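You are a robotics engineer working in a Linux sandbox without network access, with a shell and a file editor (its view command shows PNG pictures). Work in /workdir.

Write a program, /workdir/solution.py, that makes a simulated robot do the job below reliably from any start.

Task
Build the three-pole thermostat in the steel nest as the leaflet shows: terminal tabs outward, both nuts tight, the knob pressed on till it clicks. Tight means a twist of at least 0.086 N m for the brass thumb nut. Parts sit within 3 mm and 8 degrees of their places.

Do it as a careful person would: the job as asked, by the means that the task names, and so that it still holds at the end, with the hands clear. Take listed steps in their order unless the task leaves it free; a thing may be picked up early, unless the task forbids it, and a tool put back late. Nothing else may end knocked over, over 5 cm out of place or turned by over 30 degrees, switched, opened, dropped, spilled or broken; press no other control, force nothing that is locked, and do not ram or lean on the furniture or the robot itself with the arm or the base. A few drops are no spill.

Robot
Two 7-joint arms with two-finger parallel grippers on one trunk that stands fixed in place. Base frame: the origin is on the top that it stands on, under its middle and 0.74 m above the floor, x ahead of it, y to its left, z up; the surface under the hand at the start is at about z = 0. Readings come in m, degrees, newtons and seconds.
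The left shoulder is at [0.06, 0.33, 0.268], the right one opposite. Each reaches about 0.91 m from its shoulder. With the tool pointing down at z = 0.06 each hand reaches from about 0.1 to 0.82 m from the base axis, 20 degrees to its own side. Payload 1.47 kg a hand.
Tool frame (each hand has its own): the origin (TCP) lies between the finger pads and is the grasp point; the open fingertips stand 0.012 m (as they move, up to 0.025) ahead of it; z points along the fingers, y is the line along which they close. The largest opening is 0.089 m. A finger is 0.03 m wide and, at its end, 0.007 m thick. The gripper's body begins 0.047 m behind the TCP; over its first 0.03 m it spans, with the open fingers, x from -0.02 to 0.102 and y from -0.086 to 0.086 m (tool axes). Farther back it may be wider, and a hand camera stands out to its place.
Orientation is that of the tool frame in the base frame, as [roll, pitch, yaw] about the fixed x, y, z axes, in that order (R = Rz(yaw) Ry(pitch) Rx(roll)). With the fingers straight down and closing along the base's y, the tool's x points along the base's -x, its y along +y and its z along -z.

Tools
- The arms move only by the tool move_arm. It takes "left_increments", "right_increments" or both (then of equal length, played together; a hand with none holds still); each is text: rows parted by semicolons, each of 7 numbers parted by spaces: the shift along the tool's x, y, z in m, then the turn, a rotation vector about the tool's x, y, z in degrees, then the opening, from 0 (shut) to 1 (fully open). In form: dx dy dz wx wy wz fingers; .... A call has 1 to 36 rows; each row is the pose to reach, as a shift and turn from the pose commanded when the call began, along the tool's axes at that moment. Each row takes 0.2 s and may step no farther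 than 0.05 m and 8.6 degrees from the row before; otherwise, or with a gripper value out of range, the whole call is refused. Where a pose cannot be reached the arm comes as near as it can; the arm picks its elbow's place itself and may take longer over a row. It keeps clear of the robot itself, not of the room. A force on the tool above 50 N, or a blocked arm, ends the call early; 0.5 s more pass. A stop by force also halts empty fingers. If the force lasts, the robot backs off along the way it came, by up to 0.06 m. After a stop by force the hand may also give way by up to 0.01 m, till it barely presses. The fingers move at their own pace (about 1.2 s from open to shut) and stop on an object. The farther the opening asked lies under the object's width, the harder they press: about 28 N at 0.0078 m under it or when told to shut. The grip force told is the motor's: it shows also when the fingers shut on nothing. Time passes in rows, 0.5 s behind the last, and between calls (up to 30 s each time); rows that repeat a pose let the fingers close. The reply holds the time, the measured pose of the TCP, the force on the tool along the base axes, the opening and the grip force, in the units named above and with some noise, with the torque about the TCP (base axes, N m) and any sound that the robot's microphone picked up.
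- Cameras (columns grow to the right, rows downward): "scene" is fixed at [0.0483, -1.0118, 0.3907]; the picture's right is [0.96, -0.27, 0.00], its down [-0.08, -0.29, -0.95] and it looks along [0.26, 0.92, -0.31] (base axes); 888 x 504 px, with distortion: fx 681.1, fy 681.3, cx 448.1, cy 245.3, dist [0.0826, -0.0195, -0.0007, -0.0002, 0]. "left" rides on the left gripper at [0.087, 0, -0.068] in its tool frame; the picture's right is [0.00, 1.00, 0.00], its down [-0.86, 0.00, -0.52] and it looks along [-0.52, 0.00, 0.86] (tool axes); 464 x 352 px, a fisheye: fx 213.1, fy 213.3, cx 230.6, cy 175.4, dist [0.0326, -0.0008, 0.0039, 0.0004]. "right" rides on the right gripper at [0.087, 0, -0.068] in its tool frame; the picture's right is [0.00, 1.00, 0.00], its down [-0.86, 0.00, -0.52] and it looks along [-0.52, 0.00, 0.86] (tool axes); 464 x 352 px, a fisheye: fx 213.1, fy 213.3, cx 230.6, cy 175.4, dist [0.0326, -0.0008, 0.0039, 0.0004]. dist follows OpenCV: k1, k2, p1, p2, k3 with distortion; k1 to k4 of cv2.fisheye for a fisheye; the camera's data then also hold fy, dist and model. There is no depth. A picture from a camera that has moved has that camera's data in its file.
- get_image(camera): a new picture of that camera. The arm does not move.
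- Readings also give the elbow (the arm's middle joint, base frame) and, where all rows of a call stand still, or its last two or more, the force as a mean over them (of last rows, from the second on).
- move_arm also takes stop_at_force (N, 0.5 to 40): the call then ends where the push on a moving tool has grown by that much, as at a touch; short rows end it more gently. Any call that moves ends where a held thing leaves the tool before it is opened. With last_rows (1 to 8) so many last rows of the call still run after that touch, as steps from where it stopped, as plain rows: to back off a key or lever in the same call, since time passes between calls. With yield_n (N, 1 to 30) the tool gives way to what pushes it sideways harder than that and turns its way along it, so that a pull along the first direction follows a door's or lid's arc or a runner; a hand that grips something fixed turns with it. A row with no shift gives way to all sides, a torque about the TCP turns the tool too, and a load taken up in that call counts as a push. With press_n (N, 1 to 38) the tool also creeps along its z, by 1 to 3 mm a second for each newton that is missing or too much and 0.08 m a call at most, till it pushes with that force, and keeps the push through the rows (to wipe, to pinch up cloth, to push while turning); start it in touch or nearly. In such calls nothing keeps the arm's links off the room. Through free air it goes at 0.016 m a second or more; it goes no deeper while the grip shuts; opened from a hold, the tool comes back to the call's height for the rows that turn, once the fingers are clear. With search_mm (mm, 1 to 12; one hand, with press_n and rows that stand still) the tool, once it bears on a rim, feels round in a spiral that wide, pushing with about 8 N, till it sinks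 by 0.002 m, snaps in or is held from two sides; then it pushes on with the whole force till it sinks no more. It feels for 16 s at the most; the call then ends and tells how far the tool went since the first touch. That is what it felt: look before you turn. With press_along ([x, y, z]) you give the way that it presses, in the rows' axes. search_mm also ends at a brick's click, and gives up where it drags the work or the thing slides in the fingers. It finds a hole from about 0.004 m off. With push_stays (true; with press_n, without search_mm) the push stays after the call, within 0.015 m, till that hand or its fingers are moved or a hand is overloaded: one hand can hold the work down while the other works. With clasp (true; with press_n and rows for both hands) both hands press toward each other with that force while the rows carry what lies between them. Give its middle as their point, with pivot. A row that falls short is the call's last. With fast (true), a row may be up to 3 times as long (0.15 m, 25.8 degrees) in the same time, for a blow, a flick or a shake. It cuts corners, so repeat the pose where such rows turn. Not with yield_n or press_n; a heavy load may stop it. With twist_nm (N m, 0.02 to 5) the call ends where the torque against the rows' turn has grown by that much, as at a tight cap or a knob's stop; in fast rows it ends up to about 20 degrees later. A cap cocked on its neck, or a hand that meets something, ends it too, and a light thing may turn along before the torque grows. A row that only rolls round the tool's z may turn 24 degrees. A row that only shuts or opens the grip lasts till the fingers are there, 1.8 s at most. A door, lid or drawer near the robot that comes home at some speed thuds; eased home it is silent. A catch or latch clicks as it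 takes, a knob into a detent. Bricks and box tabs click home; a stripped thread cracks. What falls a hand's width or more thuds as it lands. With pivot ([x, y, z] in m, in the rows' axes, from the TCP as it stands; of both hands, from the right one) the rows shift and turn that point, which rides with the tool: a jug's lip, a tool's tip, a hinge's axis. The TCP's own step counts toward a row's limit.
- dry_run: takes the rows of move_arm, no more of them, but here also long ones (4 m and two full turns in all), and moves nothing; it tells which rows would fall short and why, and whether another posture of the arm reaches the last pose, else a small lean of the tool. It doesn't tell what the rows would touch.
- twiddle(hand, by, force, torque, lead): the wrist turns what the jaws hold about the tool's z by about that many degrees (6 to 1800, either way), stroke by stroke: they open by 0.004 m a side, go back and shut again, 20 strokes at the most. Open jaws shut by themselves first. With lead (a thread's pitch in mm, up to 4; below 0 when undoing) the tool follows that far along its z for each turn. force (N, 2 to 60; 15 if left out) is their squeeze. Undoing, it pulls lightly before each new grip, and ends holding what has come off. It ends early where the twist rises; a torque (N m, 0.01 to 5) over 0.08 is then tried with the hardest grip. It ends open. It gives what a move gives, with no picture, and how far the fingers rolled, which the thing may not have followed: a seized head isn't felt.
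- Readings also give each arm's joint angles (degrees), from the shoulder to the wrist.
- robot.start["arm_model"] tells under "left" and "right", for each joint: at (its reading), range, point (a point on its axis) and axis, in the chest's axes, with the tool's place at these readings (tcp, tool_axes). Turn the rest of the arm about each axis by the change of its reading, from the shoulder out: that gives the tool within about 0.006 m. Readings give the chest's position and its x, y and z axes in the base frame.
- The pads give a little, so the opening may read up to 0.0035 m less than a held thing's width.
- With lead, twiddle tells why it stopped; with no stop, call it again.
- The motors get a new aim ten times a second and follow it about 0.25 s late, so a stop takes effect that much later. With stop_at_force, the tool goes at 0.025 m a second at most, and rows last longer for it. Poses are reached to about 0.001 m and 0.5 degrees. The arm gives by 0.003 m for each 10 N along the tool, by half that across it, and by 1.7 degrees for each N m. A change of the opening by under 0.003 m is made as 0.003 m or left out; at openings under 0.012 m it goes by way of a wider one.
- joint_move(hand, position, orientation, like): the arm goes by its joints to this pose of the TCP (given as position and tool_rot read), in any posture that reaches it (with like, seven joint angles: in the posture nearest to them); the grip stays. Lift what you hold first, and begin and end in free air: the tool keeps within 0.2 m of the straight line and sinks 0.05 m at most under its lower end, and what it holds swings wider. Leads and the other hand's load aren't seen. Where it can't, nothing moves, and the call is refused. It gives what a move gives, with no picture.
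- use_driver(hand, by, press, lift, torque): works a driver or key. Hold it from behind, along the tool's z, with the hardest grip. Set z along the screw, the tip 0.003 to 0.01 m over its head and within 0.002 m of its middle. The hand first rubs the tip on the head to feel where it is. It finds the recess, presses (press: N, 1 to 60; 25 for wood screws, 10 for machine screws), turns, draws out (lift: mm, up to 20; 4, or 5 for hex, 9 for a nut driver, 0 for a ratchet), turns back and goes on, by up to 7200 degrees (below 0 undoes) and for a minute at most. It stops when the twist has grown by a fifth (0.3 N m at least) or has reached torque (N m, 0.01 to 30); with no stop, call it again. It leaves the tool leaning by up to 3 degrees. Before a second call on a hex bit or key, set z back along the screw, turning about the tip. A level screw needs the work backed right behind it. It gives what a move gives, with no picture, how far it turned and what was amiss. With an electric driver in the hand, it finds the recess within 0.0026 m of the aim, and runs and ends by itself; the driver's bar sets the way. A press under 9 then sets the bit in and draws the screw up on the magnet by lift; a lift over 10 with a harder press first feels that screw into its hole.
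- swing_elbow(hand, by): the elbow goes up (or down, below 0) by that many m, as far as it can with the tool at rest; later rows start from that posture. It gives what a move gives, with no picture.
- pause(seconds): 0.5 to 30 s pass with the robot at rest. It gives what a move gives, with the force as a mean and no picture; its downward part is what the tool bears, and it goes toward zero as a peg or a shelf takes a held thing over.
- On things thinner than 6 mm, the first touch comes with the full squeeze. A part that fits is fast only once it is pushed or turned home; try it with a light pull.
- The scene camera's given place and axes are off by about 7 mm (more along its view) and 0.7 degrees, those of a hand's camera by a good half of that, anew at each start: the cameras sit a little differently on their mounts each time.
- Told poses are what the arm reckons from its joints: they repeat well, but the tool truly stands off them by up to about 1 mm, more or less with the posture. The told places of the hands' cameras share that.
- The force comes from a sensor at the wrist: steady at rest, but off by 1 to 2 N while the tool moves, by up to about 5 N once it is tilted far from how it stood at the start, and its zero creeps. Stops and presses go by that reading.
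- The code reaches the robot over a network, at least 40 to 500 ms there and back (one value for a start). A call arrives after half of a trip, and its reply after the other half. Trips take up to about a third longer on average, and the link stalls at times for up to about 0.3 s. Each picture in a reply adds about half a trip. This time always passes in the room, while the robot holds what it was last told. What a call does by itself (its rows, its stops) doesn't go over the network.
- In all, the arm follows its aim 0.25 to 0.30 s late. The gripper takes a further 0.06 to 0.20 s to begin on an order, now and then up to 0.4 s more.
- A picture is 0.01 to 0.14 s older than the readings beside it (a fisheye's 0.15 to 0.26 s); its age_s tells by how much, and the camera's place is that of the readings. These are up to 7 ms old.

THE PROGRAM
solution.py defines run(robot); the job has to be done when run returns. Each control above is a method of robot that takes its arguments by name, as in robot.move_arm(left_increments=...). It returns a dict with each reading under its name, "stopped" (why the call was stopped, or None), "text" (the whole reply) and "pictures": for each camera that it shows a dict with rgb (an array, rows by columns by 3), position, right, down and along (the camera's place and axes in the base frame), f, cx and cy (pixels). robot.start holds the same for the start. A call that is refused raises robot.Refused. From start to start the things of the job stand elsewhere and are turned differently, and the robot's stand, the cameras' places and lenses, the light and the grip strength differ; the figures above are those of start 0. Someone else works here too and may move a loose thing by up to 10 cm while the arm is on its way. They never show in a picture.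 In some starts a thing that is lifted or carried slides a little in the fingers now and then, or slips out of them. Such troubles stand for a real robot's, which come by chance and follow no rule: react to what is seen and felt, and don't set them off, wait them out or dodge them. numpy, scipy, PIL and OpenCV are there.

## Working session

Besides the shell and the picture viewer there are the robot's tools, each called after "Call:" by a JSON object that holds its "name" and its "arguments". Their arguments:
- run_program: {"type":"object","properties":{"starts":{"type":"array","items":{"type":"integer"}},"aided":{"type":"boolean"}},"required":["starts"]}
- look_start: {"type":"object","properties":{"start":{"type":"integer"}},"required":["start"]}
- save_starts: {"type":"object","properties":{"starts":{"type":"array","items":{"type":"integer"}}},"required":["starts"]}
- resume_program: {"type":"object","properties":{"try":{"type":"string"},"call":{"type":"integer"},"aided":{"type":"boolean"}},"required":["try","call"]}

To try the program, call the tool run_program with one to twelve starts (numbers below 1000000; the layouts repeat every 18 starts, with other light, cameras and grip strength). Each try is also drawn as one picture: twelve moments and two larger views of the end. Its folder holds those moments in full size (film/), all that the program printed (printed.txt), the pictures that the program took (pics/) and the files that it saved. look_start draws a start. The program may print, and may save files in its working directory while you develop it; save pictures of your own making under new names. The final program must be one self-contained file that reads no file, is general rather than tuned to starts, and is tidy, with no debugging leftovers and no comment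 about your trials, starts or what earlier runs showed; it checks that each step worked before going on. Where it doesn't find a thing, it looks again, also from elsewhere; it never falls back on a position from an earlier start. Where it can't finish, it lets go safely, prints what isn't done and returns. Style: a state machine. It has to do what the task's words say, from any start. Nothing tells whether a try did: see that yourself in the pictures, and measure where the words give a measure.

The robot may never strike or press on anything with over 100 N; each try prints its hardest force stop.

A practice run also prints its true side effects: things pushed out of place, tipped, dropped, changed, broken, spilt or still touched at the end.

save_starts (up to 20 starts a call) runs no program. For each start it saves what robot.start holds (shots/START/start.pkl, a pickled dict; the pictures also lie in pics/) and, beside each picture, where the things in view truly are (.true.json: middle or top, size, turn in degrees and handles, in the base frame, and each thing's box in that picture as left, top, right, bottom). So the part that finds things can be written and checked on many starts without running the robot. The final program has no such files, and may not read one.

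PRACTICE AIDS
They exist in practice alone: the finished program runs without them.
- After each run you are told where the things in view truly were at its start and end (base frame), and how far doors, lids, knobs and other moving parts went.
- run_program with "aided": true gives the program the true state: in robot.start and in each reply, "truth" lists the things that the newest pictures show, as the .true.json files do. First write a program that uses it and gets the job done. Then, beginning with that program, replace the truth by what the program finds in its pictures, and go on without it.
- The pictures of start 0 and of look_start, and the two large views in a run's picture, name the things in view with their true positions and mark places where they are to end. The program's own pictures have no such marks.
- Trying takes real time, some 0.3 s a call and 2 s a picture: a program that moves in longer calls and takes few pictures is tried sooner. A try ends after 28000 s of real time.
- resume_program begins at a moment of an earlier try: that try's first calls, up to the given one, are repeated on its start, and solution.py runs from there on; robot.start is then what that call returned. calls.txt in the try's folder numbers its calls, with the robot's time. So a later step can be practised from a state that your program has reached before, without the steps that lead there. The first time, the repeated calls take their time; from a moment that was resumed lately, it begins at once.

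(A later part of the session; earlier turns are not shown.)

```bash
cd /workdir/dev; cat kin.py devlog.py vis.py
```

```text
import numpy as np
from scipy.spatial.transform import Rotation

X, Y, Z = np.eye(3)


def unit(v):
    return v / (np.linalg.norm(v, axis=-1, keepdims=True) + 1e-12)


def dot(a, b):
    return np.sum(a * b, axis=-1)


def wrap(degrees, period=360.0):
    return (degrees + period / 2) % period - period / 2


def rot(axis, degrees):
    """Rotation matrices about one axis, for one angle or an array of them."""
    k = np.cross(np.eye(3), axis)
    a = np.radians(degrees)[..., None, None]
    return np.eye(3) + np.sin(a) * k + (1 - np.cos(a)) * (k @ k)


def angle_about(axis, start, end):
    return np.degrees(np.arctan2(dot(np.cross(start, end), axis), dot(start, end)))


def frame(position=(0, 0, 0), yaw=0.0, rotation=None):
    T = np.eye(4)
    T[:3, :3] = rot(Z, yaw) if rotation is None else rotation
    T[:3, 3] = position
    return T


def inv(T):
    return frame(-T[:3, :3].T @ T[:3, 3], rotation=T[:3, :3].T)


def apply(T, points):
    return np.asarray(points, float) @ T[:3, :3].T + T[:3, 3]


def from_twist(v):
    return frame(v[:3], rotation=Rotation.from_rotvec(v[3:], degrees=True).as_matrix())


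def to_twist(T):
    return np.r_[T[:3, 3], Rotation.from_matrix(T[:3, :3]).as_rotvec(degrees=True)]


def yaw_of(T):
    return np.degrees(np.arctan2(T[1, 0] - T[0, 1], T[0, 0] + T[1, 1]))


def tilt_of(T):
    return np.degrees(np.arccos(np.clip(T[2, 2], -1, 1)))


def raised(T, height):
    return frame((0, 0, height)) @ T


def drawn_back(tool, distance):
    """The tool's pose moved upward in the plane of its pads."""
    return frame(distance * unit(Z - tool[2, 1] * tool[:3, 1])) @ tool


def pointing_down(position, yaw, lean=0.0):
    """Tool pose with the camera on the side 'yaw'; a lean swings the fingertips to that side."""
    return frame(position, rotation=rot(Z, yaw) @ rot(X, 180.0) @ rot(Y, lean))


class Chain:
    """Forward and inverse kinematics of one arm."""

    def __init__(self, model, chest):
        self.limits = np.array(model["range"], float)
        self.axes = np.array(model["axis"], float)
        self.points = np.array(model["point"], float) * 1000 + chest
        self.tool = frame(np.array(model["tcp"]) * 1000 + chest, rotation=np.array(model["tool_axes"]).T)
        links = self.links(-np.array(model["at"], float))
        self.axes = np.round([T[:3, :3] @ a for T, a in zip(links, self.axes)])
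        self.points = np.array([apply(T, p) for T, p in zip(links, self.points)])
        self.tool = links[6] @ self.tool
        self.tool[:3, :3] = np.round(self.tool[:3, :3])
        self.shoulder = self.points[0]

    def links(self, q):
        """The motion of each link for joint angles q (one set or many)."""
        q = np.asarray(q, float)
        T, result = np.eye(4), []
        for j in range(7):
            step = np.zeros(q.shape[:-1] + (4, 4))
            step[..., :3, :3] = rot(self.axes[j], q[..., j])
            step[..., :3, 3] = self.points[j] - step[..., :3, :3] @ self.points[j]
            step[..., 3, 3] = 1
            T = T @ step
            result.append(T)
        return result

    def forward(self, q):
        return self.links(q)[6] @ self.tool

    def postures(self, T, rolls):
        """All joint sets that reach T with the last joint at one of the given angles."""
        a, S, E, W, F = self.axes, self.shoulder, self.points[3], self.points[4], self.points[6]
        G = T @ inv(self.tool)
        back = rot(a[6], -rolls)
        R6 = G[:3, :3] @ back
        reach = apply(G, F + back @ (W - F)) - S
        u, v = S - E, W - E
        cos_bend = (u @ u + v @ v - dot(reach, reach)) / (2 * np.linalg.norm(u) * np.linalg.norm(v))
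        bend = np.degrees(np.arccos(np.clip(cos_bend, -1, 1)))
        folded = angle_about(a[3], u, v)
        q4 = np.sign(angle_about(a[3], u, rot(a[3], 90.0) @ v)) * bend - folded
        q4 = wrap(q4 - 90) + 90
        R4 = rot(a[3], q4)
        e1 = unit(R4 @ v - u)
        e3 = np.cross(e1, a[3])
        forearm, pitch_axis, g1 = R4 @ a[4], R6 @ a[5], unit(reach)
        across = pitch_axis - dot(pitch_axis, g1)[:, None] * g1
        cos_swivel = -dot(forearm, e1) * dot(g1, pitch_axis) / (dot(forearm, e3) * np.linalg.norm(across, axis=1) + 1e-9)
        valid = (abs(cos_bend) < 1) & (abs(cos_swivel) < 1)
        sin_swivel = np.sqrt(np.clip(1 - cos_swivel ** 2, 0, 1))
        found = []
        for side in (1, -1):
            g3 = cos_swivel[:, None] * unit(across) + side * sin_swivel[:, None] * np.cross(g1, unit(across))
            Rs = np.stack([g1, np.cross(g3, g1), g3], -1) @ np.stack([e1, np.cross(e3, e1), e3], -2)
            M = np.swapaxes(Rs @ R4, 1, 2) @ R6
            q5 = angle_about(a[4], a[5], M @ a[5])
            q6 = -angle_about(a[5], a[4], a[4] @ M)
            for flip in (1, -1):
                q1 = np.degrees(np.arctan2(flip * Rs[:, 1, 2], flip * Rs[:, 0, 2])) * a[0, 2]
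                q2 = flip * np.degrees(np.arccos(np.clip(Rs[:, 2, 2], -1, 1))) * a[1, 1]
                q3 = np.degrees(np.arctan2(flip * Rs[:, 2, 1], -flip * Rs[:, 2, 0])) * a[2, 2]
                found.append(np.stack([q1, q2, q3, q4, q5, q6, rolls], -1)[valid])
        q = np.concatenate(found)
        return q[np.all((q > self.limits[:, 0] + 3) & (q < self.limits[:, 1] - 3), axis=1)]
from kin import *
import pickle, time, builtins
import cv2
np.set_printoptions(precision=2,suppress=True,linewidth=220,legacy='1.25')
DEV=dict(count=0,calls=0,time=0.0,file=None,t0=time.time(),state='',job=None,save=True)
def log(*a):
    if DEV['file'] is None: return
    print('%4d %6.1f'%(DEV['calls'],DEV['time']),*['%.2f'%x if isinstance(x,float) else x for x in a],file=DEV['file'],flush=True)
def log_call(link,control,args):
    r=link.latest; DEV['calls']+=1; DEV['time']=r['time']
    h=args.get('hand') or ('left' if 'left_increments' in args else 'right')
    extra=[l[:150] if DEV['calls']>60 else l for l in r['text'].split('\n') if l and not l.startswith(('left_','right_','chest','time','truth','left joints','right joints','stops so far'))]
    opt={k:v for k,v in args.items() if not k.endswith('increments') and k not in('hand','position','orientation','like')}
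    if control=='move_arm' and DEV.get('q') is not None and DEV['q'][0]==h and abs(np.array(r[h+'_joint angles'])-DEV['q'][1]).max()>25: log('      q',np.round(r[h+'_joint angles']))
    DEV['q']=h,np.array(r[h+'_joint angles'])
    if extra or opt: log('      ~',control,opt,'z %.1f'%(r[h+'_position'][2]*1000),'F',r[h+'_wrist_force'],'w %.1f'%(r[h+'_gripper_width']*1000),extra)
def pack(things): return [(t.kind.name,t.pose,t.score,t.pixel,t.fallen) for t in things]
def keep(view,arm,truth):
    DEV['count']+=1; DEV['calls']+=1
    if DEV['file'] is None or not DEV['save']: return
    b=DEV['job'].bench
    d=dict(view.__dict__); d['rgb']=cv2.imencode('.png',view.rgb.astype(np.uint8))[1]; d['hand']=[tuple(s) for s in view.hand]
    d.update(truth=truth,arm=arm.name,width=arm.width,load=pack([arm.load] if arm.load else []),assembly=pack(b.assembly),loose=pack(b.loose),
             furniture=[tuple(s) for s in b.furniture],other=[tuple(s) for s in b.other(arm).solids(b.other(arm).joints)])
    name='%03d_%s'%(DEV['count'],DEV['state']); pickle.dump(d,open(name+'.pkl','wb')); log('      picture',name,'wall %.0f cpu %.0f'%(time.time()-DEV['t0'],time.process_time()))
    for t in truth or []:
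        k=t['name'].split()[-1]; old=DEV.setdefault('first',{})
        if arm.load and k==arm.load.kind.name:
            P=view.tool@arm.load.pose; c=apply(P,(arm.load.kind.cloud.max(0)+arm.load.kind.cloud.min(0))/2); d=np.array(t['centre'])*1000-c
            if np.linalg.norm(d)<15: log('true load off',d@view.tool[:3,:3],'yaw',wrap(t['yaw']-yaw_of(P),arm.load.kind.period or 1e-6),'h',1000*(t['foot_top_z'][1]-t['foot_top_z'][0]))
def show(things): return ' '.join('%s(%.0f,%.0f,%.0f|%.2f)'%(t.kind.name[:4]+'*'*int(t.fallen),*t.place[:2],yaw_of(t.pose),t.score) for t in things)
from kin import *
import cv2
from collections import namedtuple

# Each material against the bench mat: log lightness, log red/green, log blue/green, then the spread of each.
TINTS = {
    "mat": (-0.05, 0.00, 0.00, 0.35, 0.05, 0.07), "blue": (0.05, -0.15, 0.88, 0.40, 0.15, 0.15),
    "yellow": (0.15, 0.48, -1.10, 0.30, 0.05, 0.35), "steel": (0.90, 0.21, 0.22, 0.30, 0.05, 0.07),
    "ceramic": (0.85, 0.28, 0.12, 0.25, 0.035, 0.04), "silver": (1.00, 0.26, 0.15, 0.30, 0.08, 0.11),
    "brass": (0.35, 0.41, -0.45, 0.45, 0.08, 0.28), "copper": (0.05, 0.68, -0.22, 0.45, 0.16, 0.20),
    "brown": (-0.25, 0.70, -0.25, 0.40, 0.12, 0.35), "black": (-0.80, 0.21, 0.18, 0.45, 0.08, 0.09),
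    "finger": (-0.80, 0.21, 0.18, 0.45, 0.08, 0.09), "hole": (-0.60, 0.28, 0.00, 0.60, 0.14, 0.30),
    "paper": (1.05, 0.26, 0.15, 0.30, 0.05, 0.07), "unknown": (0.0, 0.0, 0.0, 9.0, 9.0, 9.0),
}
MATERIALS = list(TINTS)
MAT, UNKNOWN = MATERIALS.index("mat"), MATERIALS.index("unknown")
TINT_MEAN, TINT_SPREAD = np.hsplit(np.array(list(TINTS.values()), np.float32), 2)
TO_TINT = np.array([[1 / 3, 1 / 3, 1 / 3], [1, -1, 0], [0, -1, 1]], np.float32)
PALETTE = np.exp(TINT_MEAN @ np.linalg.inv(TO_TINT).T) * (66, 78, 57)

Solid = namedtuple("Solid", "shape pose half material fillet")


def box(material, x, y, z, fillet=0.0):
    """A box from its three (low, high) ranges."""
    ranges = np.array([x, y, z], float)
    return Solid("box", frame(ranges.mean(1)), abs(ranges[:, 1] - ranges[:, 0]) / 2, MATERIALS.index(material), fillet)


def rod(material, diameter, start, end, fillet=0.0):
    start, end = np.array(start, float), np.array(end, float)
    turn = Rotation.align_vectors([unit(end - start)], [Z])[0].as_matrix()
    half = np.array([diameter, diameter, np.linalg.norm(end - start)]) / 2
    return Solid("rod", frame((start + end) / 2, rotation=turn), half, MATERIALS.index(material), fillet)


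def disc(material, diameter, z, x=0.0, y=0.0, fillet=0.0):
    half = np.array([diameter, diameter, z[1] - z[0]]) / 2
    return Solid("rod", frame((x, y, (z[0] + z[1]) / 2)), half, MATERIALS.index(material), fillet)


def ring(material, diameter, wire, centre):
    half = np.array([diameter + wire, diameter + wire, wire]) / 2
    return Solid("ring", frame(centre), half, MATERIALS.index(material), wire / 2)


def span(width, middle=0.0):
    return middle - width / 2, middle + width / 2


def placed(solids, T):
    return [s._replace(pose=T @ s.pose) for s in solids]


def surface(solids, spacing):
    """Points all over the solids."""
    clouds = [np.zeros((0, 3))]
    for solid in solids:
        h = solid.half
        ticks = [np.linspace(-1, 1, 2 + int(2 * size / spacing)) for size in h]
        grid = np.stack(np.meshgrid(*ticks), -1).reshape(-1, 3)
        if solid.shape == "ring":
            grid = grid[abs(grid[:, :2]).max(1) == 1]
        grid = grid[abs(grid).max(1) == 1]
        if solid.shape != "box":
            grid[:, :2] /= np.maximum(np.hypot(grid[:, 0], grid[:, 1]), 1)[:, None]
        clouds.append(apply(solid.pose, grid * h))
    return np.concatenate(clouds)


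def lowest(solids):
    drops = [abs(s.pose[2, :3]) * s.half for s in solids]
    return min(s.pose[2, 3] - z - (x + y if s.shape == "box" else np.hypot(x, y)) for s, (x, y, z) in zip(solids, drops))


def gaps(solids, points, most):
    """How far each point lies from the nearest of the solids (below zero inside), up to a most."""
    result = np.full(len(points), float(most))
    for solid in solids:
        R, h = solid.pose[:3, :3], solid.half
        offsets = points - solid.pose[:3, 3]
        near = np.flatnonzero(np.all(abs(offsets) < abs(R) @ h + most, axis=1))
        q = abs(offsets[near] @ R)
        q = q - h if solid.shape == "box" else np.stack([np.hypot(q[:, 0], q[:, 1]) - h[0], q[:, 2] - h[2]], -1)
        result[near] = np.minimum(result[near], np.linalg.norm(np.maximum(q, 0), axis=1) + np.minimum(q.max(1), 0))
    return result


def normals_of(solid, points):
    """The outward normals at points of the solid's surface."""
    q = apply(inv(solid.pose), points) / solid.half
    if solid.shape == "box":
        local = np.sign(q) * (abs(q) > 0.9999)
    else:
        local = np.where(abs(q[:, 2:]) > 0.9999, q * Z, q * (1, 1, 0))
    return unit(local) @ solid.pose[:3, :3].T


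def distance_to(solid, eye, rays):
    """How far each ray from the eye goes to the solid; infinite where it misses."""
    R, h = solid.pose[:3, :3], solid.half
    o, d = (eye - solid.pose[:3, 3]) @ R, rays @ R + 1e-12
    if solid.shape == "ring":
        far = -o[2] / d[:, 2]
        radial = unit((o + far[:, None] * d) * (1, 1, 0))
        normal = unit(np.cross(np.cross(Z, radial), d))
        miss = abs(dot(radial * (h[0] - h[2]) - o, normal))
        return np.where((miss < h[2]) & (far > 0), far - h[2], np.inf)
    a, b = (-h - o) / d, (h - o) / d
    near, far = np.minimum(a, b), np.maximum(a, b)
    if solid.shape == "rod":
        flat = dot(d[:, :2], d[:, :2])
        middle = -(d[:, :2] @ o[:2]) / flat
        square = middle ** 2 - (o[:2] @ o[:2] - h[0] ** 2) / flat
        root = np.where(square > 0, np.sqrt(abs(square)), -np.inf)
        near[:, 0], far[:, 0] = middle - root, middle + root
    near, far = near.max(1), far.min(1)
    return np.where((near < far) & (near > 0), near, np.inf)


def cast(solids, eye, rays):
    """Distance, material and solid number of what each ray meets first (the bench top if nothing else)."""
    depth = np.where(rays[:, 2] < -1e-3, (-3.0 - eye[2]) / np.minimum(rays[:, 2], -1e-3), 1e5)
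    material = np.where(depth < 1500, MAT, UNKNOWN)
    number = np.full(len(rays), -1)
    for i, solid in enumerate(solids):
        to_middle = solid.pose[:3, 3] - eye
        chosen = np.flatnonzero((rays @ to_middle) ** 2 > to_middle @ to_middle - solid.half @ solid.half)
        if len(chosen):
            d = distance_to(solid, eye, rays[chosen])
            nearer = d < depth[chosen]
            chosen = chosen[nearer]
            depth[chosen], material[chosen], number[chosen] = d[nearer], solid.material, i
    return depth, material, number


def silhouette(solid, eye, spacing):
    """Points of the solid's outline as seen from the eye, and their outward normals."""
    R = solid.pose[:3, :3]
    o, h = (eye - solid.pose[:3, 3]) @ R, np.maximum(solid.half - solid.fillet, 0)

    def along(half):
        n = max(1, int(round(2 * half / spacing)))
        return ((np.arange(n) + 0.5) / n * 2 - 1)[:, None] * half

    pieces = []
    if solid.shape == "box":
        for k in range(3):
            i, j, e = (k + 1) % 3, (k + 2) % 3, np.eye(3)
            for si in (1, -1):
                for sj in (1, -1):
                    if (si * o[i] > h[i]) != (sj * o[j] > h[j]) and h[k] > 0.3:
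                        points = si * h[i] * e[i] + sj * h[j] * e[j] + along(h[k]) * e[k]
                        pieces.append((points, e[k], si * e[i] + sj * e[j]))
    else:
        angles = along(np.pi * h[0])[:, 0] / h[0]
        radial = np.stack([np.cos(angles), np.sin(angles), 0 * angles], -1)
        for side in (1, -1):
            if solid.shape == "ring":
                tangents = np.cross(Z, radial)
                pieces.append((radial * h[0], tangents, side * np.cross(tangents, radial * h[0] - o)))
                continue
            rim = radial[(side * o[2] > h[2]) != (radial @ o > h[0])]
            pieces.append((rim * h[0] + side * h[2] * Z, np.cross(Z, rim), rim + side * Z))
            if np.hypot(o[0], o[1]) > 1.2 * h[0] and h[2] > 0.3:
                angle = np.arctan2(o[1], o[0]) + side * np.arccos(h[0] / np.hypot(o[0], o[1]))
                out = np.array([np.cos(angle), np.sin(angle), 0])
                pieces.append((out * h[0] + along(h[2]) * Z, Z, out))
    points, normals = [np.zeros((0, 3))], [np.zeros((0, 3))]
    for p, tangent, outward in pieces:
        n = unit(np.cross(tangent, p - o))
        n *= np.sign(dot(n, outward))[:, None]
        points.append(p + solid.fillet * n)
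        normals.append(n)
    return apply(solid.pose, np.concatenate(points)), np.concatenate(normals) @ R.T


class View:
    """A picture of a hand's fisheye camera, with the camera's pose and the hand's own solids."""

    def __init__(self, picture, tool, mount, hand):
        self.rgb = np.asarray(picture["rgb"], np.float32)
        self.focal = np.array([picture["f"], picture["fy"]], float)
        self.centre = np.array([picture["cx"], picture["cy"]], float)
        self.dist = np.array(picture["dist"], float)
        self.tool, self.pose, self.hand = tool, tool @ mount, placed(hand, tool)

    @property
    def eye(self):
        return self.pose[:3, 3]

    def bent(self, angle):
        t, d = angle ** 2, self.dist
        return angle * (1 + t * (d[0] + t * (d[1] + t * (d[2] + t * d[3]))))

    def project(self, points):
        """Pixels of the points, and which of them lie in the picture."""
        q = (points - self.eye) @ self.pose[:3, :3]
        radius = np.hypot(q[..., 0], q[..., 1]) + 1e-9
        angle = np.arctan2(radius, q[..., 2])
        scale = self.bent(np.minimum(angle, 1.5)) / radius
        u, v = (q[..., k] * scale * self.focal[k] + self.centre[k] for k in (0, 1))
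        height, width = self.rgb.shape[:2]
        return np.stack([u, v], -1), (u > 1) & (u < width - 2) & (v > 1) & (v < height - 2) & (angle < 1.05)

    def rays(self, stride):
        """The direction of every so many pixels."""
        v, u = np.mgrid[:self.rgb.shape[0]:stride, :self.rgb.shape[1]:stride]
        plane = (np.stack([u, v], -1) + (stride - 1) / 2 - self.centre) / self.focal
        angles = np.linspace(0, 1.5, 60)
        angle = np.interp(np.linalg.norm(plane, axis=-1), self.bent(angles), angles)[..., None]
        return np.concatenate([unit(plane) * np.sin(angle), np.cos(angle)], -1) @ self.pose[:3, :3].T

    def sample(self, points):
        """Colours at a two-dimensional array of points."""
        return cv2.remap(self.rgb, self.project(points)[0].astype(np.float32), None, cv2.INTER_LINEAR)


Edges = namedtuple("Edges", "point normal pixel step solid")


def visible_edges(view, solids, others=(), spacing=2.0):
    """Outline points of the solids that the view shows between two unlike materials."""
    eye, scene = view.eye, list(solids) + list(others) + view.hand
    pixel = np.linalg.norm(solids[0].pose[:3, 3] - eye) / view.focal[0]
    pieces = [silhouette(s, eye, spacing * pixel) for s in solids]
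    point, normal = (np.concatenate([p[k] for p in pieces]) for k in (0, 1))
    number = np.concatenate([np.full(len(p[0]), i) for i, p in enumerate(pieces)])
    own = np.array([s.material for s in solids])[number]
    slack = np.array([0.42 * s.fillet * (s.shape != "ring") for s in solids])[number]
    size = np.linalg.norm(point - eye, axis=1) / view.focal[0]
    offsets = np.stack([-1.5 * size, -0.4 * size, 0.4 * size + slack, 2.0 * size + slack])
    probes = point + offsets[..., None] * normal
    depth, material, _ = (a.reshape(4, -1) for a in cast(scene, eye, unit(probes - eye).reshape(-1, 3)))
    reach = size * view.focal[0]
    keep = (material[0] == own) & (material[1] == own) & (material[2] == material[3]) & (material[2] != own)
    keep &= (depth[2] > reach - 2.5 - 3 * size) & (depth[1] < reach + 6) & (material[2] != UNKNOWN) & (own != UNKNOWN)
    keep &= view.project(probes[3])[1] & view.project(probes[0])[1]
    step = PALETTE[material[2]] - PALETTE[own]
    keep &= np.linalg.norm(step, axis=1) > 20
    return Edges(point[keep], normal[keep], size[keep], step[keep], number[keep])


def measure(view, edges, reach):
    """For each edge point: how many pixels outward the picture has that edge, and how clearly."""
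    if not len(edges.point):
        return np.zeros(0), np.zeros(0)
    offsets = np.arange(-reach - 3, reach + 3.1, 0.5)
    line = edges.point[:, None] + offsets[:, None] * (edges.normal * edges.pixel[:, None])[:, None]
    sideways = (np.cross(edges.normal, unit(edges.point - view.eye)) * edges.pixel[:, None])[:, None]
    profile = sum(view.sample(line + k * sideways) for k in (-1, 0, 1)) / 3
    x = np.arange(-4, 5) * 0.5
    kernel = x * np.exp(-x ** 2 / (2 * 0.7 ** 2))
    kernel = (kernel / (kernel @ x))[None].astype(np.float32)
    slope = cv2.filter2D(profile, -1, kernel)[:, 5:-5]
    sharp = np.linalg.norm(cv2.filter2D((profile / 255) ** 1.6, -1, kernel)[:, 5:-5], axis=-1)
    offsets, level = offsets[5:-5], profile[:, 5:-5].mean(-1)
    strength = np.linalg.norm(slope, axis=-1)
    agreement = dot(unit(stretch_hue(slope)), unit(stretch_hue(edges.step))[:, None])
    clarity = strength / (8 + 0.08 * level) * np.clip(0.6 + 0.8 * agreement, 0, 1)
    score = np.sqrt(clarity) * np.exp(-0.5 * (offsets / (0.8 * reach)) ** 2)
    peak = (strength[:, 1:-1] >= strength[:, :-2]) & (strength[:, 1:-1] > strength[:, 2:])
    rows, best = np.arange(len(score)), 1 + np.argmax(score[:, 1:-1] * peak, axis=1)
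    weight = np.clip(clarity[rows, best] - 0.2, 0, 1) * peak[rows, best - 1]
    near = np.clip(best[:, None] + np.arange(-1, 2), 1, len(offsets) - 2)
    best = near[rows, np.argmax(sharp[rows[:, None], near], axis=1)]
    left, middle, right = (sharp[rows, best + k] for k in (-1, 0, 1))
    shift = np.clip(0.5 * (left - right) / np.minimum(left - 2 * middle + right, -1e-9), -1, 1)
    return offsets[best] + 0.5 * shift, weight


def stretch_hue(colours):
    return 3 * colours - 2 * colours.mean(-1, keepdims=True)


Fit = namedtuple("Fit", "pose quality count")


def leverage(edges, about):
    """How many pixels each edge point moves for a twist (mm, degrees) in the frame 'about'."""
    normal, arm = edges.normal @ about[:3, :3], apply(inv(about), edges.point)
    return np.hstack([normal, np.radians(np.cross(arm, normal))]) / edges.pixel[:, None]


def robust_step(lever, offset, weight, slack, so_far, scale):
    """The step that best explains the offsets, held toward the start by the slack of each unknown."""
    stiffness, step = 1 / np.square(slack), np.zeros(len(slack))
    for _ in range(8):
        w = weight / (1 + ((offset - lever @ step) / scale) ** 2) / 0.5
        step = np.linalg.solve(lever.T @ (lever * w[:, None]) + np.diag(stiffness),
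                               lever.T @ (w * offset) - stiffness * so_far)
    return step


def fit(views, solids, pose, slack, others=(), about=None, reaches=(9, 6, 4, 3, 2, 2)):
    """Move a model, by a twist in the frame 'about', till its outline lies on the pictures' edges."""
    about = frame(pose[:3, 3]) if about is None else about
    local, twist = inv(about) @ pose, np.zeros(6)
    for reach in reaches:
        moved = about @ from_twist(twist)
        edges = [visible_edges(view, placed(solids, moved @ local), others) for view in views]
        offset, weight = np.hstack([measure(view, e, reach) for view, e in zip(views, edges)])
        lever = np.vstack([leverage(e, moved) for e in edges])
        step = robust_step(lever, offset, weight, slack, twist, 0.25 * reach)
        twist += step
    matched = (weight > 0.1) & (abs(offset - lever @ step) < 1.0)
    return Fit(about @ from_twist(twist) @ local, matched.sum() / max(len(matched), 1), matched.sum())
```

```bash
cd /workdir/dev; cat parts.py find.py
```

```text
from vis import *
from itertools import product

SIDES = (1, -1)
NEST_TOP, BODY_TOP, POCKET_FLOOR, PILLAR_TOP, STUD_TOP = 12.0, 15.0, 8.0, 62.0, 72.0
PITCH, PILLAR_X, TRAY_FLOOR = 19.0, 35.0, 4.0


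def hole(diameter, z, x=0.0):
    return disc("hole", diameter, (z, z + 0.02), x)


def nest_model():
    solids = [box("steel", span(128), span(89.1), (10, 12), 0.9), box("unknown", span(127.9), span(89), (0, 11))]
    for x, y in product(SIDES, SIDES):
        solids += [box("black", (27.5 * x, 47.5 * x), (27.4 * y, 33.5 * y), (12, 19.1), 1.45),
                   box("black", (41.4 * x, 47.5 * x), (13.5 * y, 33.5 * y), (12, 19.1), 1.45),
                   disc("black", 7, (12, 13), 57 * x, 37 * y)]
    return solids


def tray_model(material, length, width):
    x, y = length / 2, width / 2
    return [box(material, span(length - 2), span(width - 2), (0, TRAY_FLOOR)),
            *(box(material, span(length), (s * y, s * (y - 8)), (0, 14), 1.9) for s in SIDES),
            *(box(material, (s * x, s * (x - 8)), span(width), (0, 14), 1.9) for s in SIDES)]


def body_model():
    solids = [box("ceramic", span(82), span(54), (14.9, 15)), box("unknown", span(81.9), span(53.9), (0, 14.9))]
    for x in (-PITCH, 0, PITCH):
        solids += [box("hole", span(10.6, x), span(10.6, PITCH * y), (15, 15.02)) for y in SIDES]
        solids += [box("hole", span(12.6, x), span(14.6), (15, 15.02))]
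    for x in (-PILLAR_X, PILLAR_X):
        solids += [disc("steel", 8.5, (15, 60.8), x), disc("steel", 5, (60.8, STUD_TOP), x, fillet=0.8)]
    return solids


def terminal_model():
    return [box("brass", span(9.4), span(9.4), (0, 17.8), 1.2), box("brass", span(6.1), (-14.9, -4), (7.8, 8.6)),
            disc("silver", 4.4, (17.5, 18.2))]


def bridge_model():
    return [box("brown", span(12), span(14), (0, 30.8), 1.3), box("copper", span(7.9), span(45.8), (19.5, 20.5)),
            *(disc("silver", 4.6, (20.5, 21), y=PITCH * y) for y in SIDES)]


def yoke_model():
    return [box("steel", span(86), span(24), (0, 8.8), 0.3), hole(17, 8.8), *(hole(9.8, 8.8, 35 * x) for x in SIDES)]


def capsule_model():
    return [disc("steel", 32.1, (4, 13.3), fillet=0.5), disc("brass", 8, (13.3, 16.3), fillet=0.5),
            disc("unknown", 15, (0, 4)), ring("copper", 93.8, 2.6, (0, 0, 7.2)),
            rod("copper", 4.6, (-25.3, 50.6, 8), (25, 50.6, 8), 0.5), rod("copper", 1.8, (0.7, 16, 6), (3, 45, 6))]


def bracket_model():
    return [box("steel", span(86), span(39.6), (6, 8), 0.3), disc("brass", 12.8, (8, 14)),
            disc("brass", 6.1, (14, 31.5), fillet=0.5), *(hole(5.9, 8, 35 * x) for x in SIDES),
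            *(box("unknown", span(85.8), (18 * y, 19.7 * y), (0, 6)) for y in SIDES)]


def nut_model():
    return [disc("brass", 15.3, (0, 9.8), fillet=0.3), hole(5.7, 9.8)]


def knob_model():
    return [disc("black", 40.3, (0, 2.5), fillet=0.3), disc("black", 28.2, (2.5, 18.3), fillet=1.4),
            disc("steel", 20.1, (17.5, 19))]


def fingertip(opening):
    """How far the fingertips stand ahead of the TCP."""
    return np.sqrt(55 ** 2 - (opening / 2 - 9) ** 2) - 30.04


def finger_model(opening):
    end, solids = fingertip(opening) - 2.0, []
    for s in SIDES:
        y = opening / 2
        solids += [box("finger", span(28.2), (s * y, s * (y + 3)), (end - 37, end + 0.76), 0.2),
                   box("finger", span(33), (s * (y + 1.54), s * (y + 7.14)), (end - 38, end), 0.5),
                   box("finger", span(17.6), (s * (y + 4), s * (y + 14)), (end - 40, end - 9.6), 0.5)]
    return solids


def knuckle_model(opening):
    inner, end = opening / 2 - (5 if opening > 60 else 0), fingertip(opening) - 33
    return [box("unknown", (-40, 38), span(150), (-150, -47)),
            *(box("unknown", span(34), (s * inner, s * (opening / 2 + 45)), (-60, end)) for s in SIDES)]


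def hand_volume(opening):
    """The room that the gripper and its camera take up, in the tool's frame."""
    end, y, reach = fingertip(opening) - 1, opening / 2, max(opening / 2 + 42, 58)
    layers = ((16.5, 7.2, 0), (8.8, 14, 8.6), (12, 24, 22), (17.5, reach - y, 33))
    fingers = [box("finger", span(2 * x), (s * y, s * (y + thick)), (-48, end - back))
               for x, thick, back in layers for s in SIDES]
    return fingers + [box("finger", span(40), span(2 * reach), (-77, -47)), box("finger", (20, 104), span(36), (-125, -47)),
                      box("finger", span(80), span(124), (-150, -77)), disc("finger", 96, (-250, -150))]


def mast_model():
    """The camera mast between the arms."""
    return [disc("unknown", 96, (0, 50)), box("unknown", (-110, 58), span(64), (60, 115)),
            rod("unknown", 46, (0, 0, 100), (-130, 0, 800))]


def column_model(x, y, z):
    """The column under a shoulder."""
    return [disc("unknown", 130, (0, 12), x, y), disc("unknown", 108, (12, 170), x, y),
            disc("unknown", 160, (170, z + 60), x, y)]


def leaflet_model():
    """The leaning leaflet and its foot; the origin is the middle of its lower edge."""
    sheet = placed([box("paper", span(420), (0, 300), (-4, 0))], frame(rotation=rot(X, 55.0)))
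    return sheet + [box("unknown", span(420), (3, 190), (0, 4)), box("unknown", span(200), (150, 175), (0, 230))]


def board_model():
    """The board behind the leaflet, in the nest's frame."""
    return [box("unknown", span(1400), (430, 445), (0, 440))]
from parts import *
from dataclasses import dataclass
from functools import cached_property
from scipy import ndimage

FLOOR = -1
SURE = 0.62


class Probes:
    """Groups of points, each with the material that a picture should show there and a weight."""

    def __init__(self, groups):
        points, materials, weights = zip(*groups)
        self.groups, self.points = groups, np.concatenate(points)
        self.sizes = np.array([len(p) for p in points])
        self.starts = np.cumsum(self.sizes) - self.sizes
        self.material = np.repeat(materials, self.sizes)
        self.weights = np.array(weights) / sum(weights)

    def fewer(self, stride):
        return Probes([(points[::stride], material, weight) for points, material, weight in self.groups])

    def score(self, likeness, seen):
        """From 0 to 1, how well all groups are borne out; what is out of sight counts as doubtful."""
        share = np.add.reduceat(np.where(seen, likeness, 0.35), self.starts, axis=-1) / self.sizes
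        return np.exp(np.log(0.06 + 0.94 * share) @ self.weights)


def square_grid(centre, size, cell):
    """A level grid that reaches so many cells to each side of the centre."""
    ticks = np.arange(-size, size + 1) * cell
    return centre + np.stack([*np.meshgrid(ticks, ticks), np.zeros((len(ticks),) * 2)], -1)


def thinned(points, count):
    return points[np.random.default_rng(0).permutation(len(points))[:count]]


def probes_from_above(solids):
    """Probes on the faces that the solids turn upward, the largest first, and on the floor all round them."""
    radius = np.linalg.norm(surface(solids, 5)[:, :2], axis=1).max() + 10
    ticks, cell = np.linspace(-radius, radius, 120, retstep=True)
    grid = np.stack([*np.meshgrid(ticks, ticks), np.full((120, 120), 10.0)], -1)
    eye = np.array([0, 0, 4000.0])
    rays = unit(grid - eye).reshape(-1, 3)
    depth, _, number = cast(solids, eye, rays)
    points, number = (eye + depth[:, None] * rays).reshape(grid.shape), number.reshape(120, 120)
    faces = []
    for i, solid in enumerate(solids):
        inset = ndimage.distance_transform_edt(number == i) * cell
        area = np.sum(number == i) * cell ** 2
        if solid.material != UNKNOWN and area > 35:
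            face = points[inset > min(2.0, 0.45 * inset.max())]
            faces.append((thinned(face, int(np.clip(0.8 * area ** 0.5, 4, 30))), solid.material, area ** 0.4))
    away, (rows, columns) = ndimage.distance_transform_edt(number < 0, return_indices=True)
    points[..., 2] = points[rows, columns, 2]
    halo = points[(away * cell > 4.5) & (away * cell < 8.5)]
    sectors = np.array_split(halo[np.argsort(np.arctan2(halo[:, 1], halo[:, 0]))], 6)
    weight = sum(face[2] for face in faces) / 7
    return Probes(sorted(faces, key=lambda face: -face[2]) + [(thinned(s, 8), FLOOR, weight) for s in sectors])


class Kind:
    """One sort of thing. It looks the same when turned by 'period' degrees (0: by any angle)."""

    def __init__(self, name, solids, period, count=1, home="mat", rests=()):
        self.name, self.solids, self.period, self.count = name, solids, period, count
        self.rests = [rot(X, tilt) @ rot(Z, turn) for tilt, turn in ((0, 0), *rests, (180, 0))]
        self.home = MATERIALS.index(home)
        self.cloud = surface(solids, 4.0)
        self.radius = np.linalg.norm(self.cloud[:, :2], axis=1).max()
        self.height = self.cloud[:, 2].max()
        self.middle = Z * self.height / 2
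        self.reach = np.linalg.norm(self.cloud - self.middle, axis=1).max()
        self.steady_tilt = 0.55 * np.degrees(np.arctan2(solids[0].half[:2].min(), self.height / 2))

    def resting(self, place, rotation):
        """The pose with this rotation in which it touches the floor, with its middle over the place."""
        offset = rotation @ self.middle * (1, 1, 0) + Z * np.min(self.cloud @ rotation[2])
        return frame(place - offset, rotation=rotation)

    @cached_property
    def probes(self):
        return probes_from_above(self.solids)


@dataclass(eq=False)
class Thing:
    """A thing at its place; 'score' tells how surely it was seen there and 'pixel' how finely.
    A fallen thing does not stand upright on the mat or in a tray."""
    kind: Kind
    pose: np.ndarray
    score: float = 1.0
    pixel: float = 9.0
    fallen: bool = False

    @property
    def place(self):
        return self.pose[:3, 3]

    @property
    def solids(self):
        return placed(self.kind.solids, self.pose)

    @property
    def cloud(self):
        return apply(self.pose, self.kind.cloud)


def solids_of(things):
    return [solid for thing in things for solid in thing.solids]


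def floor_under(places, trays):
    """The height and material of what bears a thing at each place."""
    height, material = np.zeros(places.shape[:-1]), np.full(places.shape[:-1], MAT)
    for tray in trays:
        bottom = tray.kind.solids[0]
        inside = np.all(abs(apply(inv(tray.pose), places)[..., :2]) < bottom.half[:2], axis=-1)
        height[inside], material[inside] = TRAY_FLOOR, bottom.material
    return height, material


class Scan:
    """A view told apart into materials, less the pixels that known solids cover."""

    def __init__(self, view, known):
        self.view, self.rays = view, view.rays(2)
        self.free = np.ones(view.rgb.shape[:2], bool)
        self.cover(view.hand + known)
        colours = view.rgb[::2, ::2][(self.rays[..., 2] < -0.6) & self.free[::2, ::2]]
        green = colours[colours[:, 1] > 1.08 * colours[:, [0, 2]].max(1)]
        mat = np.median(green, axis=0) if len(green) > 200 else PALETTE[MAT] - 6
        tint = np.log((cv2.GaussianBlur(view.rgb, (0, 0), 0.6) + 6) / (mat + 6)).astype(np.float32) @ TO_TINT.T
        misfit = np.stack([np.sum(((tint - m) / s) ** 2, -1) for m, s in zip(TINT_MEAN, TINT_SPREAD)])
        misfit[UNKNOWN] = 14
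        likeness = np.exp(-0.25 * (misfit - misfit.min(0)))
        self.likeness = np.array([(layer + cv2.dilate(layer, np.ones((3, 3)))) / 2 for layer in likeness])

    def cover(self, solids):
        hit = cast(solids, self.view.eye, self.rays.reshape(-1, 3))[2].reshape(self.rays.shape[:2]) >= 0
        self.free &= cv2.resize(hit.astype(np.uint8), self.free.shape[::-1], interpolation=cv2.INTER_NEAREST) == 0

    def read(self, points, material):
        """How much the points look like their materials, and which of them are seen at all."""
        pixels, inside = self.view.project(points)
        u, v = (np.where(inside, pixels[..., k] + 0.5, 0).astype(int) for k in (0, 1))
        return self.likeness[material, v, u], inside & self.free[v, u]

    def shows(self, points, reach):
        """Which of the points lie in plain view, steeply below the camera and within the reach."""
        offsets = points - self.view.eye
        distance = np.linalg.norm(offsets, axis=-1)
        return self.read(points, MAT)[1] & (distance < reach) & (offsets[..., 2] < -0.55 * distance)

    def scores(self, probes, places, yaw, floors):
        """How well the probes are borne out at each of the places."""
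        points, halo = places[:, None] + probes.points @ rot(Z, yaw).T, probes.material == FLOOR
        likeness, seen = self.read(points, np.where(halo, floors[:, None], probes.material))
        points[..., 2] = places[:, 2:]
        low, low_seen = self.read(points[:, halo], floors[:, None])
        likeness[:, halo] = np.maximum(likeness[:, halo] * seen[:, halo], low * low_seen)
        seen[:, halo] &= low_seen
        return probes.score(likeness, seen)

    def colour(self, thing, trays):
        """How well the colours bear out a thing; one away from where its kind is kept counts less."""
        floors = floor_under(thing.place[None], trays)[1]
        score = self.scores(thing.kind.probes, thing.place[None], yaw_of(thing.pose), floors)[0]
        return score * (1 if floors[0] == thing.kind.home else 0.85)

    def candidates(self, kind, trays, reach):
        """Poses where the colours suit the kind, the likeliest first."""
        (face, material, _), eye = kind.probes.groups[0], self.view.eye
        step = np.clip(kind.radius / 10, 1.8, 6)
        grid = square_grid(eye, int(min(reach, 1.5 * eye[2]) / step), step)
        grid[..., 2], floors = floor_under(grid, trays)
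        likeness, seen = self.read(grid + Z * face[0, 2], material)
        size = 2 * int(np.linalg.norm(face[:, :2], axis=1).min() / step) + 1
        chosen = cv2.dilate((seen & (likeness > 0.5)).astype(np.uint8), np.ones((size, size))) > 0
        chosen[chosen] = self.shows(grid[chosen] + Z * face[0, 2], reach)
        places, floors = grid[chosen], floors[chosen]
        yaws = np.arange(0, max(kind.period, 1), 10 if kind.radius > 30 else 15, dtype=float)
        for probes, stride, most in ((kind.probes.fewer(3), 2, 120 * kind.count), (kind.probes, 1, None)):
            if not len(places):
                return []
            scores = np.array([self.scores(probes, places, yaw, floors) for yaw in yaws[::stride]])
            order = np.argsort(-scores.max(0))[:most]
            places, floors, scores = places[order], floors[order], scores[:, order]
        best, found = scores.max(0), []
        while best.max() > 0.45 and len(found) < kind.count + 2:
            i = np.argmax(best)
            found.append(frame(places[i], yaws[np.argmax(scores[:, i])]))
            best[np.linalg.norm(places - places[i], axis=1) < 0.8 * kind.radius + 6] = 0
        return found

    def bare(self, points, supports):
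        """How much the points look like the mat or the support behind them, and which of them are seen at all."""
        behind = cast(solids_of(supports), self.view.eye, unit(points - self.view.eye).reshape(-1, 3))[1]
        return self.read(points, behind.reshape(points.shape[:-1]))

    def patches(self, kind, supports, reach):
        """Places that show something of the kind's size and material, however it may lie."""
        eye, bulk = self.view.eye, kind.solids[0]
        grid = square_grid(eye * (1, 1, 0) + 8 * Z, int(min(reach / 1.5, eye[2])), 1.5)
        shown = self.shows(grid, reach) & (self.bare(grid, supports)[0] < 0.4)
        labels, count = ndimage.label(ndimage.binary_opening(shown, np.ones((4, 4))))
        blobs = [grid[labels == i] for i in range(1, count + 1)]
        face = np.prod(np.sort(2 * bulk.half)[1:]) / 1.5 ** 2
        rays = unit(np.reshape([blob.mean(0) - eye for blob in blobs if 0.3 < len(blob) / face < 5
                                and self.read(blob, bulk.material)[0].mean() > 0.35], (-1, 3)))
        return eye + rays * (cast(solids_of(supports), eye, rays)[0] + 8 / rays[:, 2])[:, None] - 6 * Z

    def overlaps(self, kind, poses, centre, cell, play, supports):
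        """How much of the picture each pose explains, for each shift of up to 'play' cells along y and x."""
        eye, size = self.view.eye, int(1.5 * kind.reach / cell)
        grid, rays, result = square_grid(centre, size + play, cell), unit(square_grid(centre, size, cell) - eye), []
        floor, seen = self.bare(grid, supports)
        gains = {s.material: (self.read(grid, s.material)[0] - floor) * seen for s in kind.solids}
        for pose in poses:
            solids = placed(kind.solids, pose)
            depth, material, number = (a.reshape(rays.shape[:2]) for a in cast(solids, eye, rays.reshape(-1, 3)))
            upward = np.zeros(number.shape, bool)
            for i, solid in enumerate(solids):
                upward[number == i] = normals_of(solid, eye + (depth[..., None] * rays)[number == i])[:, 2] > 0.5
            layers = [(gain, upward & (material == key)) for key, gain in gains.items()]
            layers.append(((0.6 - 0.9 * floor) * seen, (number >= 0) & ~upward))
            result.append(sum(cv2.matchTemplate(gain.astype(np.float32), mask.astype(np.float32), cv2.TM_CCORR)
                              for gain, mask in layers))
        return np.array(result) * cell ** 2

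    def examine(self, kind, pose, trays):
        """The thing of this kind that best fits the picture near the pose, scored by its colours and outline."""
        pixel = np.linalg.norm(pose[:3, 3] - self.view.eye) / self.view.focal[0]
        wide = np.clip(kind.radius / 8 / pixel, 3, 10)
        if kind.radius < 30:
            pose = matched([self], kind, [pose @ frame(yaw=yaw) for yaw in range(0, kind.period or 1, 10)], 8, trays)[0]
        found = fit([self.view], kind.solids, pose, (3, 3, 0.01, 0.01, 0.01, 6 if kind.period else 0.01),
                    solids_of(trays), reaches=(round(wide), round(0.6 * wide + 1), 3, 2))
        thing = Thing(kind, found.pose, pixel=pixel)
        thing.score = self.colour(thing, trays) ** 0.65 * found.quality ** 0.35
        thing.info = round(self.colour(thing, trays), 2), round(found.quality, 2), int(found.count)  #dev
        return thing

    def things(self, kinds, trays, reach):
        """The things of these kinds that the view shows; the surest claims its pixels first."""
        found, accepted = [], []
        for kind in kinds:
            found += [self.examine(kind, pose, trays) for pose in self.candidates(kind, trays, reach)]
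        self.rejected = found  #dev
        colours = [self.colour(thing, trays) for thing in found]
        for thing, colour in sorted(zip(found, colours), key=lambda pair: -pair[0].score * pair[0].kind.radius ** 0.08):
            if thing.score > SURE and self.colour(thing, trays) > 0.8 * colour:
                accepted.append(thing)
                self.cover(thing.solids[1:] if thing.kind.name.endswith("tray") else thing.solids)
        return accepted


def matched(scans, kind, poses, reach, supports, rises=(0,)):
    """The poses, each shifted as suits it best; the one that explains most of the pictures comes first."""
    centre, view = apply(poses[0], kind.middle), scans[0].view
    cell = max(0.6 * np.linalg.norm(centre - view.eye) / view.focal[0], kind.radius / 30)
    play, totals = int(reach / cell) + 1, 0
    for scan in scans:
        overlaps, ray = scan.overlaps(kind, poses, centre, cell, play, supports), centre - scan.view.eye
        steps = np.round(np.outer(rises, ray[1::-1]) / ray[2] / cell).astype(int)
        totals = totals + np.stack([np.roll(overlaps, step, axis=(1, 2)) for step in steps], 1)
    options = []
    for pose, total in zip(poses, totals):
        level, row, column = np.unravel_index(np.argmax(total), total.shape)
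        options.append((total.max(), frame(((column - play) * cell, (row - play) * cell, rises[level])) @ pose))
    return [pose for _, pose in sorted(options, key=lambda option: -option[0])]


def find_anyhow(scans, kinds, spot, supports, others):
    """The thing near the spot that best fits all the scans, in whatever way it lies."""
    views, options = [scan.view for scan in scans], []

    def best_after(kind, seeds):
        for seed in seeds:
            about = frame(apply(seed, kind.middle))
            found = fit(views, kind.solids, seed, (2, 2, 2, 8, 8, 8), others, about, (5, 4, 3, 3, 2, 2))
            area = sum(scan.overlaps(kind, [found.pose], about[:3, 3], kind.reach / 30, 0, supports).item() for scan in scans)
            options.append((Thing(kind, found.pose, found.quality), max(area, 1), found.count + 1))
        things, areas, counts = zip(*options)
        merits = [thing.score / 2 - 0.06 * (tilt_of(thing.pose) > 120) for thing in things]
        return things[np.argmax(np.divide(areas, max(areas)) + np.divide(counts, 2 * max(counts)) + merits)]

    for kind in kinds:
        for rest in kind.rests:
            yaws = range(0, 360 if abs(rest[2, 2]) < 0.99 else kind.period or 1, 15)
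            poses = [kind.resting(spot, rot(Z, yaw) @ rest) for yaw in yaws]
            best = best_after(kind, matched(scans, kind, poses, 12 + kind.radius / 2, supports, (-8, -4, 0, 4, 9))[:2])
    turns = [rot(X, flip) @ rot(Z, turn) for flip in (0, 180) for turn in range(0, best.kind.period or 1, 90)]
    middle = best.kind.middle
    return best_after(best.kind, [best.pose @ frame(middle - turn @ middle, rotation=turn) for turn in turns])
```

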